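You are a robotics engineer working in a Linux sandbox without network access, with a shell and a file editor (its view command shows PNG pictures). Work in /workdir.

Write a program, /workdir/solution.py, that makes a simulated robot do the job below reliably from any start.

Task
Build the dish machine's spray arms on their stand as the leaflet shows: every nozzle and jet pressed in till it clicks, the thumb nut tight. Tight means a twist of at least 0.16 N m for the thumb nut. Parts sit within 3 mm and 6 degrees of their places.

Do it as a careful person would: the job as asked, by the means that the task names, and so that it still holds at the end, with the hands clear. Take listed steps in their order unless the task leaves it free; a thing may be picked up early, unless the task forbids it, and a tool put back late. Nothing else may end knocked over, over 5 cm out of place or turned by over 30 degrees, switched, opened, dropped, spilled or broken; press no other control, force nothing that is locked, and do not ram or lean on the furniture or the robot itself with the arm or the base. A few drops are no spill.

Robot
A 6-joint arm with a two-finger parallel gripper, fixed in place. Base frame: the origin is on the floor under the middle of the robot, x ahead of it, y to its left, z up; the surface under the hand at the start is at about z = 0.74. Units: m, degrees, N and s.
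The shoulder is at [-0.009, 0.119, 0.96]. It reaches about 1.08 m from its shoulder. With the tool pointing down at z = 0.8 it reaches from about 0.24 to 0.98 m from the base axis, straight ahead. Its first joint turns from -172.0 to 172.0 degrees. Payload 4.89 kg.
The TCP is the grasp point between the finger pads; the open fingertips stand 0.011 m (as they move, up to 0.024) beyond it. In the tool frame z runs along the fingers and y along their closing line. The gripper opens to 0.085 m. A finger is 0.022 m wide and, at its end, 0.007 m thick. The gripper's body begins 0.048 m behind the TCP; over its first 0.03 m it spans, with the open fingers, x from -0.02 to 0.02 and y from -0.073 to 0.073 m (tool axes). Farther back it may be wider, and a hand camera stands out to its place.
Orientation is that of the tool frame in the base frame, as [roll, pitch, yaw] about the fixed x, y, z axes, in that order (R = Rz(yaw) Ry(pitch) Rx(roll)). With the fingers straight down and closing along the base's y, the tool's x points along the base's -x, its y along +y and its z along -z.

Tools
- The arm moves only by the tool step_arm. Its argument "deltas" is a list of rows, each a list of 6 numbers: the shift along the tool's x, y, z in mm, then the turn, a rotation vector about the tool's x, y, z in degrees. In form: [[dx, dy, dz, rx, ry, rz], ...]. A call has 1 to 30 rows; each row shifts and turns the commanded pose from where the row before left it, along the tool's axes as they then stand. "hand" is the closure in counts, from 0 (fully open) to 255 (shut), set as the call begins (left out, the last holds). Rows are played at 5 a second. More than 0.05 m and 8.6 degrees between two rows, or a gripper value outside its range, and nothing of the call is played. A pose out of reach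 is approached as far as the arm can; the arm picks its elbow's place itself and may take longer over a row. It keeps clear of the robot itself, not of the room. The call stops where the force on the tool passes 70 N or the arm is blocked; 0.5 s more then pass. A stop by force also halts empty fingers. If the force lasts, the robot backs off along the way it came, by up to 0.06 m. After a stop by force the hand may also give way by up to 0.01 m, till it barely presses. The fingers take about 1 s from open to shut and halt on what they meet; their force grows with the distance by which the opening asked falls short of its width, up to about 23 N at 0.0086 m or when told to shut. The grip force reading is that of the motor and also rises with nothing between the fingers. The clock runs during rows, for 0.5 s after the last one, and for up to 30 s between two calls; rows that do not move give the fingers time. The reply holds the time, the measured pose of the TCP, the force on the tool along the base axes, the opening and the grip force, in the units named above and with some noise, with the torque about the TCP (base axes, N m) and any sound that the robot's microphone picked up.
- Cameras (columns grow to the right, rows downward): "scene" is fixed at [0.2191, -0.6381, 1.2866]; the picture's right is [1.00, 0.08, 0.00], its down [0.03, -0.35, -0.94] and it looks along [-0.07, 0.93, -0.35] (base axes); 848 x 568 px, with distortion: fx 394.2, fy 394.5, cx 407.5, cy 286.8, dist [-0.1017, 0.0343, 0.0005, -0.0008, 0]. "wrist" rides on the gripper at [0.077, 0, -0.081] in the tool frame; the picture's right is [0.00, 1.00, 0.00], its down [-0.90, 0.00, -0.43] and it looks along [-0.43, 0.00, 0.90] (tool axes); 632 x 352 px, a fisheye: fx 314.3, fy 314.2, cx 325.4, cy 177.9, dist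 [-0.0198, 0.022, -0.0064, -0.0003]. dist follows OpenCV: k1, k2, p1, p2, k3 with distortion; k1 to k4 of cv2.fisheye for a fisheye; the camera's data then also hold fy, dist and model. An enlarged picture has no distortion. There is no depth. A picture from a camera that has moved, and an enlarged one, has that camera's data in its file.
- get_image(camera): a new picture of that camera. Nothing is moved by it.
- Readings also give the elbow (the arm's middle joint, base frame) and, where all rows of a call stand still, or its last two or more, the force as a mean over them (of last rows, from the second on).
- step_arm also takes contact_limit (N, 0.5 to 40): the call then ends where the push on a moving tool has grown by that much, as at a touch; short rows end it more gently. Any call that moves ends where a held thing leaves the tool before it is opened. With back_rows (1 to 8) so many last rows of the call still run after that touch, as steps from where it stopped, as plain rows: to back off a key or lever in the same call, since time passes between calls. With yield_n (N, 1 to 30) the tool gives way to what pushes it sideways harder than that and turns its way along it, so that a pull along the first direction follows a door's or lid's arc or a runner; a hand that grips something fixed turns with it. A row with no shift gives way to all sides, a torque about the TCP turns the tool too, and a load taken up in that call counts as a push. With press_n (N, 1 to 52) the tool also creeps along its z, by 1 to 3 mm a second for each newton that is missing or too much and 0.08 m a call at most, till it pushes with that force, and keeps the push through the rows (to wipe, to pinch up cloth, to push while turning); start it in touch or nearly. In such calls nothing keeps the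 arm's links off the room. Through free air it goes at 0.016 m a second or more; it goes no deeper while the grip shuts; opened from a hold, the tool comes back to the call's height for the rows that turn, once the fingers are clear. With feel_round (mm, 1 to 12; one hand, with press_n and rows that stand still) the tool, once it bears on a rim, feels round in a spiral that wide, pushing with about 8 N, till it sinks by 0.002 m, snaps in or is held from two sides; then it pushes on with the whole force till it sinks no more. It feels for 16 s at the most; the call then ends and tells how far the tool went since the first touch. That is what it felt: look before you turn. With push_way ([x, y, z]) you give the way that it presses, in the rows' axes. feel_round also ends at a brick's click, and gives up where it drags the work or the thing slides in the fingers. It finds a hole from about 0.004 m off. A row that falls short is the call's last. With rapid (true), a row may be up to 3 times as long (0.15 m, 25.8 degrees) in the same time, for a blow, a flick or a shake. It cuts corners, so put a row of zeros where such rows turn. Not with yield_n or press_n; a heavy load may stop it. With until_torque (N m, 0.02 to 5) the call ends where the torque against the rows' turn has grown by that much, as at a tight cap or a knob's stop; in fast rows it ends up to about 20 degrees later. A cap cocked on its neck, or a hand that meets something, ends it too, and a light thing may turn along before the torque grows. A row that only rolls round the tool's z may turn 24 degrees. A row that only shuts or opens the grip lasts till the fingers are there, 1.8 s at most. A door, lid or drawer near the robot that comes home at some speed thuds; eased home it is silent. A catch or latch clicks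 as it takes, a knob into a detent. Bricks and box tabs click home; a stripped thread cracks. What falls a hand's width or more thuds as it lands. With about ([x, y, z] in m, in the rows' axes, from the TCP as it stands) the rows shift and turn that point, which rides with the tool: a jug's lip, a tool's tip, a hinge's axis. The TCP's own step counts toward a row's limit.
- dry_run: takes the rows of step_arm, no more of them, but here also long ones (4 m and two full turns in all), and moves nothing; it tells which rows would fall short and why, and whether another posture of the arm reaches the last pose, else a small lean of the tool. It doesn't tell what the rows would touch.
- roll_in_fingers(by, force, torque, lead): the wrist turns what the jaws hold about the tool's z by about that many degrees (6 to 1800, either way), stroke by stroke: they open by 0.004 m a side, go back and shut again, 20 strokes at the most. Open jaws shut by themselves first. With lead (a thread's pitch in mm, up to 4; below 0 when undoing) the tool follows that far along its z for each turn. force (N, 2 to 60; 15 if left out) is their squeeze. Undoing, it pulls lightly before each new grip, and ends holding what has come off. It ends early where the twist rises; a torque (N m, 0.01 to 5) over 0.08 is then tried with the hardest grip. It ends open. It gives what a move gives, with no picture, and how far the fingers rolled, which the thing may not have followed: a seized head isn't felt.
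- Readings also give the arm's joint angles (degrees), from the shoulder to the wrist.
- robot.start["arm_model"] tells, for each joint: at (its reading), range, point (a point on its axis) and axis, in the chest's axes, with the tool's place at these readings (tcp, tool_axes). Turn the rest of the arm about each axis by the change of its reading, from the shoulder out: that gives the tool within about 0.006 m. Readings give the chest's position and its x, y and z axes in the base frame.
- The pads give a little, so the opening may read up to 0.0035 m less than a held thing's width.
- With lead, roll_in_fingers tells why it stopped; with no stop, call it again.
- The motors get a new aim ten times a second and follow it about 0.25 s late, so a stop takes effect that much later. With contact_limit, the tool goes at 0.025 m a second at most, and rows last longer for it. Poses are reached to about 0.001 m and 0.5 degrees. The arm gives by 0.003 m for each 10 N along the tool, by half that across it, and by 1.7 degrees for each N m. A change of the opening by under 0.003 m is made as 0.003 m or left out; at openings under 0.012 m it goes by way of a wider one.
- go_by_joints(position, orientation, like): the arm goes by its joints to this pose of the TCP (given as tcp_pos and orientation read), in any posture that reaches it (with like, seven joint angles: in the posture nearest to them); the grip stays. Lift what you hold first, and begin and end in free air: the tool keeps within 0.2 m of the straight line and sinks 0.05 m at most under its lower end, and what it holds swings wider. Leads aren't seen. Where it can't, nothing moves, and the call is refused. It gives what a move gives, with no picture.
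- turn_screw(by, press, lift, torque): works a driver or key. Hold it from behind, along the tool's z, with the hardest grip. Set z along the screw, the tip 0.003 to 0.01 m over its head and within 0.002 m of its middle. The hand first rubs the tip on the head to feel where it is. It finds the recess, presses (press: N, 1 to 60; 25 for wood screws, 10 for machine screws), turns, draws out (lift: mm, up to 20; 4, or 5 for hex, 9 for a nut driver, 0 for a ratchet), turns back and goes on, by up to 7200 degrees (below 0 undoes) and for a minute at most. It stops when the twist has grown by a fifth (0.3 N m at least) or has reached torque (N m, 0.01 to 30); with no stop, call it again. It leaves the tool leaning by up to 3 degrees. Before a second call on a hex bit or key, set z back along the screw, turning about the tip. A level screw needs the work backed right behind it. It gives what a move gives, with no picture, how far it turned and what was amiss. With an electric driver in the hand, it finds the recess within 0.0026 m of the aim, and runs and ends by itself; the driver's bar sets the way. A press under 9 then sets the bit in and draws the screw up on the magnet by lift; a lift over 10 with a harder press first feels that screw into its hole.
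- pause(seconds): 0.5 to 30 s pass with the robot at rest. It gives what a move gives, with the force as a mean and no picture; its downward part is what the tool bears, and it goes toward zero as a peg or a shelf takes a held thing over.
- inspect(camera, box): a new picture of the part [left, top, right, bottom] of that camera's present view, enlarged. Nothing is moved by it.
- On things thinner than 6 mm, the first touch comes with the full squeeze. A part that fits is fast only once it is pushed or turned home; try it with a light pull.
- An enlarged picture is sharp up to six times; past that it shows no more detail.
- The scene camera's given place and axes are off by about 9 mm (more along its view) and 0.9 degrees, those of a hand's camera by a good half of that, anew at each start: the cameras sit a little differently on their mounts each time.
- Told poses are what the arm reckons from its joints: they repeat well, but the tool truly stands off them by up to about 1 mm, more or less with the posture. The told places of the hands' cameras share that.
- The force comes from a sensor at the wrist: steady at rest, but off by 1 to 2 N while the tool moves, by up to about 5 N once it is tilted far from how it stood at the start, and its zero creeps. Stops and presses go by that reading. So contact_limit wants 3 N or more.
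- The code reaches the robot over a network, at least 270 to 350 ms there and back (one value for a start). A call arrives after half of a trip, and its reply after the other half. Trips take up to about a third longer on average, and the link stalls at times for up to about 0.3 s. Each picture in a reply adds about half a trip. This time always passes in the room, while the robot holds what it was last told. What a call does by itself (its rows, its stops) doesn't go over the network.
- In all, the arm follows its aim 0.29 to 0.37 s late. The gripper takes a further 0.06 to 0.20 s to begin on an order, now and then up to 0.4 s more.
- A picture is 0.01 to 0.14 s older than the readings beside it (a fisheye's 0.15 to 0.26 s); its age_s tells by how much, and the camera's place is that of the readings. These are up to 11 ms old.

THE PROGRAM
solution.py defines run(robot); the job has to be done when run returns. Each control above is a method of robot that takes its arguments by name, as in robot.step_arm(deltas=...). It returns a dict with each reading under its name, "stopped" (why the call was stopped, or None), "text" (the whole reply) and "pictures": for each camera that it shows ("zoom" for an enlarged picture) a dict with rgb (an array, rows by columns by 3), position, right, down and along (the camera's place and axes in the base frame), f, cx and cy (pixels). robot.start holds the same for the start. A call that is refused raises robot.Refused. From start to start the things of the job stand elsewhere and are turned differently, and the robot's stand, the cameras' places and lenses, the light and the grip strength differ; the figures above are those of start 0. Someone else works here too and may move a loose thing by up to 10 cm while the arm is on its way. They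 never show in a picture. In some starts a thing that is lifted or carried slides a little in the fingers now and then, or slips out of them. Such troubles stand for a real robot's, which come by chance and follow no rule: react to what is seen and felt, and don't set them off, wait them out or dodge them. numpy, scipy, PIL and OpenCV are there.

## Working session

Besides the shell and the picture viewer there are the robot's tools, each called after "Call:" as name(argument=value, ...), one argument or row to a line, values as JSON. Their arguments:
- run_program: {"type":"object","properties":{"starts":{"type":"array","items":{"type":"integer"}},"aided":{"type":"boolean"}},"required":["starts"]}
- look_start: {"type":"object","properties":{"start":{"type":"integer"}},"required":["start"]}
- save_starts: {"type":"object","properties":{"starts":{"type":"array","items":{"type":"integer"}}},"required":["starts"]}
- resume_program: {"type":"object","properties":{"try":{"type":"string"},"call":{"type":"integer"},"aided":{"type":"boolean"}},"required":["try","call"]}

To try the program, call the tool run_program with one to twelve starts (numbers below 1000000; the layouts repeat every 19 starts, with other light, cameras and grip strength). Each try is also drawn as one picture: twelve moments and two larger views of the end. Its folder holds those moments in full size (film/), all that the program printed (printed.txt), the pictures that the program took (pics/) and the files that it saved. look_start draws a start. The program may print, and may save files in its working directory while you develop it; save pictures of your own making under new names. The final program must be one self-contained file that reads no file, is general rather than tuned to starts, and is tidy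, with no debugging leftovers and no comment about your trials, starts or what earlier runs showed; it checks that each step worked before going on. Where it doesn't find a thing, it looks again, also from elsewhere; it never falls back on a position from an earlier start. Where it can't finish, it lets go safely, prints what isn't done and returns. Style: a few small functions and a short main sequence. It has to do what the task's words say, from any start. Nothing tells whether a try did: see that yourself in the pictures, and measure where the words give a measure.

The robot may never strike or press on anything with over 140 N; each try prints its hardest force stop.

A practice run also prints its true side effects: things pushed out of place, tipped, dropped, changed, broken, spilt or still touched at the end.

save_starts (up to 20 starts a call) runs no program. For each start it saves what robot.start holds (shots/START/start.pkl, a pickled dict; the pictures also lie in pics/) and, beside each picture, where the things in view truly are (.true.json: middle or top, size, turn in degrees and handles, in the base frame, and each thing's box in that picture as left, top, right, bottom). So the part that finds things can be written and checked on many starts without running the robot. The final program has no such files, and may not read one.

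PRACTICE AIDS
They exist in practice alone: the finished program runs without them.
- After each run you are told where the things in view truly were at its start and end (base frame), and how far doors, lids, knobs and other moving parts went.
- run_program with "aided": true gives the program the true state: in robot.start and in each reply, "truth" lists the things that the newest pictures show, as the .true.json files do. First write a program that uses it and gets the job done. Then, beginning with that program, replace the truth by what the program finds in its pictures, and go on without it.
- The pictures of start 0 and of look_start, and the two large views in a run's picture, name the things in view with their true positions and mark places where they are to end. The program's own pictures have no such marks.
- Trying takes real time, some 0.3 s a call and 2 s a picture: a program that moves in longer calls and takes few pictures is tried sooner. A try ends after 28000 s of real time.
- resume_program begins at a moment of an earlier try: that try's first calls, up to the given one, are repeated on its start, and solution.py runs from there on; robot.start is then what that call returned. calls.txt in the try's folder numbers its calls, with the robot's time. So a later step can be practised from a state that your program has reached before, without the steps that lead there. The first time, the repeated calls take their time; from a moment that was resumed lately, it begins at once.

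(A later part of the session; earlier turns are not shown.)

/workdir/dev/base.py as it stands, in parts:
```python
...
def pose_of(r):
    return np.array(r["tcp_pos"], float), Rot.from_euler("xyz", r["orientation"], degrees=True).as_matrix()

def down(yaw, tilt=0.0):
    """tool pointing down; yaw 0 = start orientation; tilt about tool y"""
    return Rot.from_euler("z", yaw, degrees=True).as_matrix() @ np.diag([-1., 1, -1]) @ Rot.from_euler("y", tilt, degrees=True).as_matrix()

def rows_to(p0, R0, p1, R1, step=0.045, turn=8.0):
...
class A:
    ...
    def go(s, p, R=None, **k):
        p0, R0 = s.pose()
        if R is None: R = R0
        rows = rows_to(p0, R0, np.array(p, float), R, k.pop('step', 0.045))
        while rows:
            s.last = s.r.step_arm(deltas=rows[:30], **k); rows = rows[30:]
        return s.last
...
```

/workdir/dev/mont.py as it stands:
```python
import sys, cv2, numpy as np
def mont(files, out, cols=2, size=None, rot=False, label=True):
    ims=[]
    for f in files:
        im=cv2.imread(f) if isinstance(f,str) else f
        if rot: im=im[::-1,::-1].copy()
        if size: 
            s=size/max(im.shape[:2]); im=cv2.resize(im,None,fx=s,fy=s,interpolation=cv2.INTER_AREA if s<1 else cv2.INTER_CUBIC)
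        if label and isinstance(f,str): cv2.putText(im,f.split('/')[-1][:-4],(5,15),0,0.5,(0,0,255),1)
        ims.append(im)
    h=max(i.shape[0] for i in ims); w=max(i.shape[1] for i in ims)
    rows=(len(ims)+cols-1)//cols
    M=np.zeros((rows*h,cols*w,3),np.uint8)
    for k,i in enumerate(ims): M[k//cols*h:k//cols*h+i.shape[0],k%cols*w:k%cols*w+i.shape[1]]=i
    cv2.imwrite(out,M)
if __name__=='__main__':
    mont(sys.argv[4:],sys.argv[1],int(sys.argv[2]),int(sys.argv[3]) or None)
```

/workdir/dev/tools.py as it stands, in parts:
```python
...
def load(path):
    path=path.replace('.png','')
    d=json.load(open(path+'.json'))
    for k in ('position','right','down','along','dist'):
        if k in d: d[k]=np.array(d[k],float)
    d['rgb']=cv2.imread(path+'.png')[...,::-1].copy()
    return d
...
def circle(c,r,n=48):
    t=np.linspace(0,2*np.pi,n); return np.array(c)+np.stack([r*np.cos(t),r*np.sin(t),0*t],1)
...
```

```bash
cd /workdir
python3 - <<'EOF'
import pickle,sys; sys.path.insert(0,'dev')
from tools import *
np.set_printoptions(precision=1,suppress=True)
for s in range(19):
    d=pickle.load(open(f'shots/{s}/start.pkl','rb')); p,R=pose_of(d); w=d['pictures']['wrist']
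    al=R.T@w['along']; print(s,R.T@(w['position']-p)*1000, np.degrees(np.arctan2(-al[0],al[2])).round(1), end=' | ')
EOF
cat dev/base.py > solution.py; cat >> solution.py <<'EOF'
def run(robot):
    a = A(robot)
    def show(t): print(t, a.last['clock'], np.array(a.last['tcp_pos'])*1000, a.last['orientation'], a.last['wrist_force'], a.last.get('mean force'), a.last['stopped'])
    def st(rows, **k): a.last = robot.step_arm(deltas=rows, **k); show(str(rows[0])+str(len(rows))+str(k))
    T=[0.45,0.52,0.82]
    a.go([0.45,0.52,1.0], down(30)); a.go(T, down(30), hand=255); show('go')
    for i in range(2): st([[0]*6])
    for i in range(3): a.go(T, down(30)); show('again')
    for d in (0.3,0.3,0.3,-0.3,-0.3,-0.3,1,-1): st([[d,0,0,0,0,0]])
    for d in (0.2,0.2,-0.2,-0.2): st([[0,0,0,0,d,d]])
    a.go([0.45,0.52,0.775], down(30)); show('low')
    st([[0,0,20,0,0,0]], contact_limit=3); print(a.last['text'])
    st([[0]*6]*3); st([[0,0,1,0,0,0]]); st([[0]*6]*3); st([[0,0,3,0,0,0]]); st([[0]*6]*3); st([[0,0,-10,0,0,0]])
    st([[0,0,1,0,0,0]]*15, contact_limit=3); st([[0]*6]*3); st([[0,0,-6,0,0,0]])
    st([[0]*6]*10, press_n=30); print(a.last['text']); st([[0]*6]*3); st([[0,0,-2,0,0,0]]); st([[0,0,-10,0,0,0]])
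    st([[0,0,1,0,0,0]]*20, contact_limit=30); st([[0]*6]*3); st([[0,0,-30,0,0,0]])
EOF
```

```text
0 [ 77.3  -0.4 -82. ] 25.5 | 1 [ 76.9  -0.2 -82.3] 25.5 | 2 [ 76.7   0.1 -82.4] 25.4 | 3 [ 76.8   0.4 -82.8] 25.5 | 4 [ 77.2  -0.4 -83.2] 25.6 | 5 [ 76.6   0.1 -82.6] 25.4 | 6 [ 77.    0.4 -82.5] 25.5 | 7 [ 77.1  -0.5 -82.6] 25.5 | 8 [ 76.8  -0.4 -83. ] 25.5 | 9 [ 76.8  -0.1 -82.7] 25.5 | 10 [ 76.8   0.1 -83. ] 25.6 | 11 [ 77.2   0.1 -82.8] 25.5 | 12 [ 76.6   0.1 -82.7] 25.5 | 13 [ 76.8  -0.  -82.6] 25.6 | 14 [ 77.    0.1 -82.4] 25.5 | 15 [ 76.8   0.1 -82.7] 25.6 | 16 [ 76.8   0.4 -82.5] 25.5 | 17 [ 77.3  -0.1 -82.9] 25.5 | 18 [ 77.2  -0.2 -83. ] 25.4 | 
```

Call:
run_program(
  starts=[7],
)

```text
start 7: the program ran to its end; ended at 56 s after 37 calls; force stops 0; side effects: none; picture: runs/007_start7/film.png
truly, at the start (base frame, m): wash arm middle [0.322, 0.208, 0.751], turned 124.0 degrees; rinse arm middle [0.283, 0.516, 0.748], turned 100.0 degrees; thrust bearing middle [0.454, 0.035, 0.745], turned 115.0 degrees; spacer sleeve middle [0.658, 0.207, 0.757], turned -19.0 degrees; top washer middle [0.712, 0.123, 0.744], turned 108.0 degrees; wash nozzle middle [0.83, 0.001, 0.758], turned -80.0 degrees; wash nozzle middle [0.774, 0.226, 0.75], turned -180.0 degrees; wash nozzle middle [0.62, 0.131, 0.756], turned 124.0 degrees; wash nozzle middle [0.679, 0.03, 0.75], turned -128.0 degrees; wash nozzle middle [0.568, -0.094, 0.75], turned 140.0 degrees; wash nozzle middle [0.566, 0.004, 0.75], turned -140.0 degrees; rinse jet middle [0.735, 0.212, 0.748], turned 1.0 degrees; rinse jet middle [0.864, 0.113, 0.749], turned 11.0 degrees; rinse jet middle [0.585, 0.064, 0.748], turned 57.0 degrees; rinse jet middle [0.833, -0.138, 0.748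], turned -71.0 degrees; thumb nut middle [0.739, -0.232, 0.749], turned 108.0 degrees
truly, at the end (base frame, m): wash arm middle [0.322, 0.208, 0.751], turned 124.0 degrees; rinse arm middle [0.283, 0.516, 0.748], turned 100.0 degrees; thrust bearing middle [0.454, 0.035, 0.745], turned 115.0 degrees; spacer sleeve middle [0.658, 0.207, 0.757], turned -19.0 degrees; top washer middle [0.712, 0.123, 0.744], turned 108.0 degrees; wash nozzle middle [0.83, 0.001, 0.758], turned -80.0 degrees; wash nozzle middle [0.774, 0.226, 0.75], turned -180.0 degrees; wash nozzle middle [0.62, 0.131, 0.756], turned 124.0 degrees; wash nozzle middle [0.679, 0.03, 0.75], turned -128.0 degrees; wash nozzle middle [0.568, -0.094, 0.75], turned 140.0 degrees; wash nozzle middle [0.566, 0.004, 0.75], turned -140.0 degrees; rinse jet middle [0.735, 0.212, 0.748], turned 1.0 degrees; rinse jet middle [0.864, 0.113, 0.749], turned 11.0 degrees; rinse jet middle [0.585, 0.064, 0.748], turned 57.0 degrees; rinse jet middle [0.833, -0.138, 0.748], turned -71.0 degrees; thumb nut middle [0.739, -0.232, 0.749], turned 108.0 degrees
row's line, as far along as the tool got
[0, 0, 0, 0, 0, 0]3{} 30.9 [450.8 519.7 764.1] [179.9, 0.2, -150.0] [0.2, -0.3, 0.3] [0.44, -0.5, 0.35] None
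[0, 0, 1, 0, 0, 0]1{} 32.0 [450.9 519.7 764. ] [179.9, 0.2, -150.0] [0.3, -0.5, 2.8] None None
[0, 0, 0, 0, 0, 0]3{} 33.6 [450.9 519.7 764. ] [179.9, 0.2, -150.0] [0.1, -0.8, 2.7] [0.2, -0.62, 2.67] None
[0, 0, 3, 0, 0, 0]1{} 34.8 [450.9 519.7 764. ] [179.9, 0.1, -150.0] [-1.1, -2.0, 9.6] None None
[0, 0, 0, 0, 0, 0]3{} 36.3 [450.9 519.7 764. ] [179.9, 0.1, -150.0] [-1.3, -1.9, 9.5] [-1.29, -1.98, 9.47] None
[0, 0, -10, 0, 0, 0]1{} 37.5 [450.9 519.6 770. ] [179.9, 0.2, -150.0] [0.2, -0.9, -0.4] None None
[0, 0, 1, 0, 0, 0]15{'contact_limit': 3} 40.0 [451.1 519.7 764. ] [179.9, 0.2, -150.0] [0.0, -0.1, 0.8] None stopped in row 8: the force on the tool changed by as much as was asked; the commanded pose now lies on the row's line, as far along as the tool got
[0, 0, 0, 0, 0, 0]3{} 41.5 [451.1 519.8 764. ] [179.9, 0.2, -150.0] [-0.2, -0.4, 0.3] [-0.12, -0.42, 0.55] None
[0, 0, -6, 0, 0, 0]1{} 42.7 [451.1 519.9 770.4] [179.9, 0.2, -150.0] [-0.2, 0.0, -0.6] None None
[0, 0, 0, 0, 0, 0]10{'press_n': 30} 45.6 [451.  519.7 764. ] [179.9, 0.1, -150.0] [-5.4, -5.7, 30.3] [-4.5, -4.3, 23.88] None
clock: 45.6
tcp_pos: [0.451, 0.5197, 0.764]
orientation: [179.9, 0.1, -150.0]
wrist_force: [-5.4, -5.7, 30.3]
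mean force: [-4.5, -4.3, 23.88]
torque: [-0.22, 0.34, -0.01]
gripper_width: 0.0
gripper_force: 33.1
joint angles: [41.1, 39.0, 0.0, 97.6, 136.7, 89.9, 11.1]
elbow: [0.2572, 0.181, 1.29]
joints allow a turn about the tool's z of: [160.0, -180.0]
chest position: [-0.0005, -0.0005, 0.96]
chest axes: [[1.0, 0.0, 0.0006], [0.0, 1.0, 0.0006], [-0.0006, -0.0006, 1.0]]
[0, 0, 0, 0, 0, 0]3{} 47.2 [451.  519.7 764. ] [179.9, 0.1, -150.0] [-5.8, -5.3, 30.5] [-5.76, -5.5, 30.43] None
[0, 0, -2, 0, 0, 0]1{} 48.4 [451.  519.7 764. ] [179.9, 0.1, -150.0] [-4.2, -4.7, 25.3] None None
[0, 0, -10, 0, 0, 0]1{} 49.5 [451.  519.7 764.1] [179.9, 0.1, -150.0] [0.2, -0.1, 3.5] None None
[0, 0, 1, 0, 0, 0]20{'contact_limit': 30} 53.3 [451.1 519.8 764.1] [179.9, 0.1, -150.0] [0.1, 0.2, 3.3] None stopped in row 15: the force on the tool changed by as much as was asked; the commanded pose now lies on the row's line, as far along as the tool got
[0, 0, 0, 0, 0, 0]3{} 54.9 [451.1 519.8 764.1] [179.9, 0.2, -150.0] [0.6, 0.3, 4.1] [0.19, 0.03, 4.13] None
[0, 0, -30, 0, 0, 0]1{} 56.0 [450.1 519.5 792.9] [179.9, 0.2, -150.0] [0.3, -0.2, -0.1] None None
```

```bash
cd /workdir; head -26 runs/007_start7/printed.txt | cut -c1-200
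```

```text
go 6.7 [449.1 520.5 820. ] [-179.7, -0.1, -150.0] [0.1, 0.2, 0.3] None None
[0, 0, 0, 0, 0, 0]1{} 7.8 [449.1 520.6 820. ] [-179.7, -0.1, -150.0] [0.3, -0.2, 0.4] [0.26, -0.17, 0.17] None
[0, 0, 0, 0, 0, 0]1{} 9.0 [449.1 520.6 820. ] [-179.7, -0.1, -150.0] [0.2, -0.2, -0.1] [0.22, -0.13, 0.16] None
again 10.1 [450.3 519.6 819.9] [179.8, 0.2, -150.0] [-0.1, 0.4, 0.4] None None
again 11.3 [450.2 519.6 819.9] [179.9, 0.1, -150.0] [0.2, -0.1, 0.5] None None
again 12.4 [448.9 520.7 820. ] [-179.7, -0.1, -150.0] [0.2, 0.2, 0.3] None None
[0.3, 0, 0, 0, 0, 0]1{} 13.6 [449.  520.7 820. ] [-179.7, -0.1, -150.0] [0.3, 0.1, 0.6] None None
[0.3, 0, 0, 0, 0, 0]1{} 14.7 [449.  520.7 820. ] [-179.7, -0.1, -150.0] [0.3, 0.4, 0.2] None None
[0.3, 0, 0, 0, 0, 0]1{} 15.9 [448.9 519.9 820. ] [-179.7, -0.1, -150.0] [0.3, -0.4, 0.1] None None
[-0.3, 0, 0, 0, 0, 0]1{} 17.0 [449.  519.7 820.1] [-179.7, -0.1, -150.0] [0.3, -0.1, 0.1] None None
[-0.3, 0, 0, 0, 0, 0]1{} 18.2 [448.9 520.8 820. ] [-179.7, -0.1, -150.0] [0.1, -0.1, 0.1] None None
[-0.3, 0, 0, 0, 0, 0]1{} 19.3 [448.9 520.7 820. ] [-179.7, -0.1, -150.0] [0.6, 0.0, 0.1] None None
[1, 0, 0, 0, 0, 0]1{} 20.5 [449.1 519.5 819.9] [-179.7, -0.1, -150.0] [0.5, -0.3, -0.1] None None
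[-1, 0, 0, 0, 0, 0]1{} 21.6 [448.8 520.7 820. ] [-179.7, -0.1, -150.0] [0.4, 0.2, 0.1] None None
[0, 0, 0, 0, 0.2, 0.2]1{} 22.8 [449.  520.7 820. ] [-179.9, -0.5, -150.0] [0.4, -0.3, -0.2] None None
[0, 0, 0, 0, 0.2, 0.2]1{} 23.9 [449.  520.6 820. ] [-179.9, -0.5, -150.5] [0.4, -0.2, 0.2] None None
[0, 0, 0, 0, -0.2, -0.2]1{} 25.1 [449.  520.6 820. ] [-179.9, -0.5, -150.5] [0.2, -0.1, 0.1] None None
[0, 0, 0, 0, -0.2, -0.2]1{} 26.2 [449.  520.7 820. ] [-179.9, -0.5, -150.0] [0.6, -0.2, 0.0] None None
low 27.6 [451.1 519.8 775.5] [179.9, 0.2, -150.0] [0.3, -0.4, 0.8] None None
[0, 0, 20, 0, 0, 0]1{'contact_limit': 3} 29.4 [450.8 519.6 764. ] [179.9, 0.1, -150.0] [0.2, -0.5, 0.7] None stopped in row 1: the force on the tool changed by as much as was asked; the commanded pose
clock: 29.4
tcp_pos: [0.4508, 0.5196, 0.764]
orientation: [179.9, 0.1, -150.0]
wrist_force: [0.2, -0.5, 0.7]
torque: [0.03, 0.08, 0.01]
gripper_width: 0.0
```

```bash
cd /workdir; cat dev/base.py > solution.py; cat >> solution.py <<'EOF'
def run(robot):
    a = A(robot); log=[]
    p,R = pose_of(robot.start); cmd=[p,R]
    def st(rows, tag, **k):
        a.last = robot.step_arm(deltas=rows, **k)
        for r in rows:
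            cmd[0]=cmd[0]+cmd[1]@np.array(r[:3])/1000; cmd[1]=cmd[1]@Rot.from_rotvec(r[3:],degrees=True).as_matrix()
        log.append((tag,cmd[0].copy(),cmd[1].copy(),{k:v for k,v in a.last.items() if k not in('text','pictures')}))
    def go(p,R,tag='go'): st(rows_to(cmd[0],cmd[1],np.array(p),R),tag)
    go([0.6,0.0,0.98],down(0))
    for ax,d,n in ((5,0.1,12),(1,0.25,14),(0,0.25,14),(2,0.25,14),(4,0.1,12),(3,0.1,12)):
        for s in (1,-1):
            for i in range(n):
                r=[0.]*6; r[ax]=s*d; st([r],f'ax{ax}')
    rng=np.random.default_rng(0)
    for i in range(40):
        go(np.array([0.6,0,0.98])+rng.uniform(-1,1,3)*[0.08,0.08,0.04],down(rng.uniform(-30,30),rng.uniform(-15,15)),'rand')
    pickle.dump((robot.start['arm_model'],robot.start['chest position'],log),open('log.pkl','wb'))
EOF
```

```text
(no output)
```

Call:
run_program(
  starts=[7],
)

```text
start 7: the program ran to its end; ended at 251 s after 197 calls; force stops 0; side effects: none; picture: runs/008_start7/film.png
truly, at the start (base frame, m): wash arm middle [0.322, 0.208, 0.751], turned 124.0 degrees; rinse arm middle [0.283, 0.516, 0.748], turned 100.0 degrees; thrust bearing middle [0.454, 0.035, 0.745], turned 115.0 degrees; spacer sleeve middle [0.658, 0.207, 0.757], turned -19.0 degrees; top washer middle [0.712, 0.123, 0.744], turned 108.0 degrees; wash nozzle middle [0.83, 0.001, 0.758], turned -80.0 degrees; wash nozzle middle [0.774, 0.226, 0.75], turned -180.0 degrees; wash nozzle middle [0.62, 0.131, 0.756], turned 124.0 degrees; wash nozzle middle [0.679, 0.03, 0.75], turned -128.0 degrees; wash nozzle middle [0.568, -0.094, 0.75], turned 140.0 degrees; wash nozzle middle [0.566, 0.004, 0.75], turned -140.0 degrees; rinse jet middle [0.735, 0.212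, 0.748], turned 1.0 degrees; rinse jet middle [0.864, 0.113, 0.749], turned 11.0 degrees; rinse jet middle [0.585, 0.064, 0.748], turned 57.0 degrees; rinse jet middle [0.833, -0.138, 0.748], turned -71.0 degrees; thumb nut middle [0.739, -0.232, 0.749], turned 108.0 degrees
truly, at the end (base frame, m): wash arm middle [0.322, 0.208, 0.751], turned 124.0 degrees; rinse arm middle [0.283, 0.516, 0.748], turned 100.0 degrees; thrust bearing middle [0.454, 0.035, 0.745], turned 115.0 degrees; spacer sleeve middle [0.658, 0.207, 0.757], turned -19.0 degrees; top washer middle [0.712, 0.123, 0.744], turned 108.0 degrees; wash nozzle middle [0.83, 0.001, 0.758], turned -80.0 degrees; wash nozzle middle [0.774, 0.226, 0.75], turned -180.0 degrees; wash nozzle middle [0.62, 0.131, 0.756], turned 124.0 degrees; wash nozzle middle [0.679, 0.03, 0.75], turned -128.0 degrees; wash nozzle middle [0.568, -0.094, 0.75], turned 140.0 degrees; wash nozzle middle [0.566, 0.004, 0.75], turned -140.0 degrees; rinse jet middle [0.735, 0.212, 0.748], turned 1.0 degrees; rinse jet middle [0.864, 0.113, 0.749], turned 11.0 degrees; rinse jet middle [0.585, 0.064, 0.748], turned 57.0 degrees; rinse jet middle [0.833, -0.138, 0.748], turned -71.0 degrees; thumb nut middle [0.739, -0.232, 0.749], turned 108.0 degrees
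```

```bash
cd /workdir; cat > dev/ik0.py <<'EOF'
import sys; sys.path.insert(0,'dev')
from tools import *
def mk(m,chest):
    P=np.array(m['point']); A=np.array(m['axis']); n=A[1]; base=P[0]+chest
    fl=lambda v: np.linalg.norm(v-n*(v@n))
    d4=(P[5]-P[0])@n; a2=fl(P[3]-P[1]); a3=fl(P[4]-P[3]); d5=-(np.array(m['tcp'])-P[5])@A[5]; d6=(np.array(m['tcp'])-P[5])@A[6]
    def ik(p,R):
        z=R[:,2]; P5=p-d6*z-base; q1=np.arctan2(P5[1],P5[0])-np.arcsin(d4/np.hypot(*P5[:2]))
        n=np.array([-np.sin(q1),np.cos(q1),0]); e=np.array([np.cos(q1),np.sin(q1),0]); w=np.cross(z,n); w/=np.linalg.norm(w)
        P4=P5-d5*w; r,h=P4@e,P4[2]; q4=np.arccos((r*r+h*h-a2*a2-a3*a3)/(2*a2*a3)); q2=np.arctan2(r,h)-np.arctan2(a3*np.sin(q4),a2+a3*np.cos(q4))
        return np.degrees([q1,q2,q4,q2+q4+np.arctan2(w[2],w@e),np.arccos(z@n),np.arctan2(np.cross(-w,R[:,0])@z,-w@R[:,0])])
    return ik,(d4,a2,a3,d5,d6)
EOF
python3 - <<'EOF'
import sys; sys.path.insert(0,'dev')
from ik0 import *
m,ch,log=pickle.load(open('runs/008_start7/log.pkl','rb')); ik,d=mk(m,np.array(ch)); print(d)
np.set_printoptions(precision=2,suppress=True,linewidth=200)
qc=np.array([ik(p,R) for t,p,R,r in log]); qm=np.array([ik(*pose_of(r)) for t,p,R,r in log]); qj=np.array([np.delete(r['joint angles'],2) for t,p,R,r in log])
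print('ik vs reading',np.abs(qm-qj).max(0))
W,H=1500,130; im=np.full((H*9,W,3),255,np.uint8); n=len(log)
def plot(row,y,col,sc,off=0):
    pts=np.stack([np.arange(len(y))*W/n,row*H+H/2-(y-off)*sc],1).astype(np.int32); cv2.polylines(im,[pts],False,col,1)
    for p in pts: cv2.circle(im,tuple(map(int,p)),1,col,-1)
k=n-40
for j in range(6):
    sc=[150,150,150,40,40,40][j]
    plot(j,qc[:k,j],(255,0,0),sc,qc[0,j]); plot(j,qm[:k,j],(0,0,255),sc,qc[0,j]); cv2.putText(im,f'q{j} {sc}px/deg',(1300,j*H+30),0,0.5,(0,0,0))
pc=np.array([l[1] for l in log])*1000; pm=np.array([l[3]['tcp_pos'] for l in log])*1000
for j in range(3): plot(6+j,pc[:k,j],(255,0,0),15,pc[0,j]); plot(6+j,pm[:k,j],(0,0,255),15,pc[0,j])
cv2.imwrite('v/a.png',im)
e=(qm-qc)[k:]; s=np.sign(qc[k:]-qc[k-1:-1])
for j in range(6): print(j,'plus',e[s[:,j]>0,j].mean().round(3),e[s[:,j]>0,j].std().round(3),'minus',e[s[:,j]<0,j].mean().round(3),e[s[:,j]<0,j].std().round(3))
print((pm-pc)[k:].mean(0),(pm-pc)[k:].std(0))
EOF
```

```text
(np.float64(0.1340523), np.float64(0.4249639741146917), np.float64(0.3919404288286158), np.float64(0.09994920999999994), np.float64(0.24201203))
ik vs reading [0.08 0.09 0.12 0.13 0.1  0.11]
0 plus 0.013 0.071 minus -0.068 0.07
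1 plus 0.054 0.086 minus -0.056 0.102
2 plus -0.002 0.159 minus -0.136 0.134
3 plus -0.122 0.223 minus -0.147 0.22
4 plus 0.018 0.143 minus 0.032 0.153
5 plus 0.081 0.108 minus -0.039 0.14
[-0.04 -0.46  0.33] [0.37 0.33 0.31]
```

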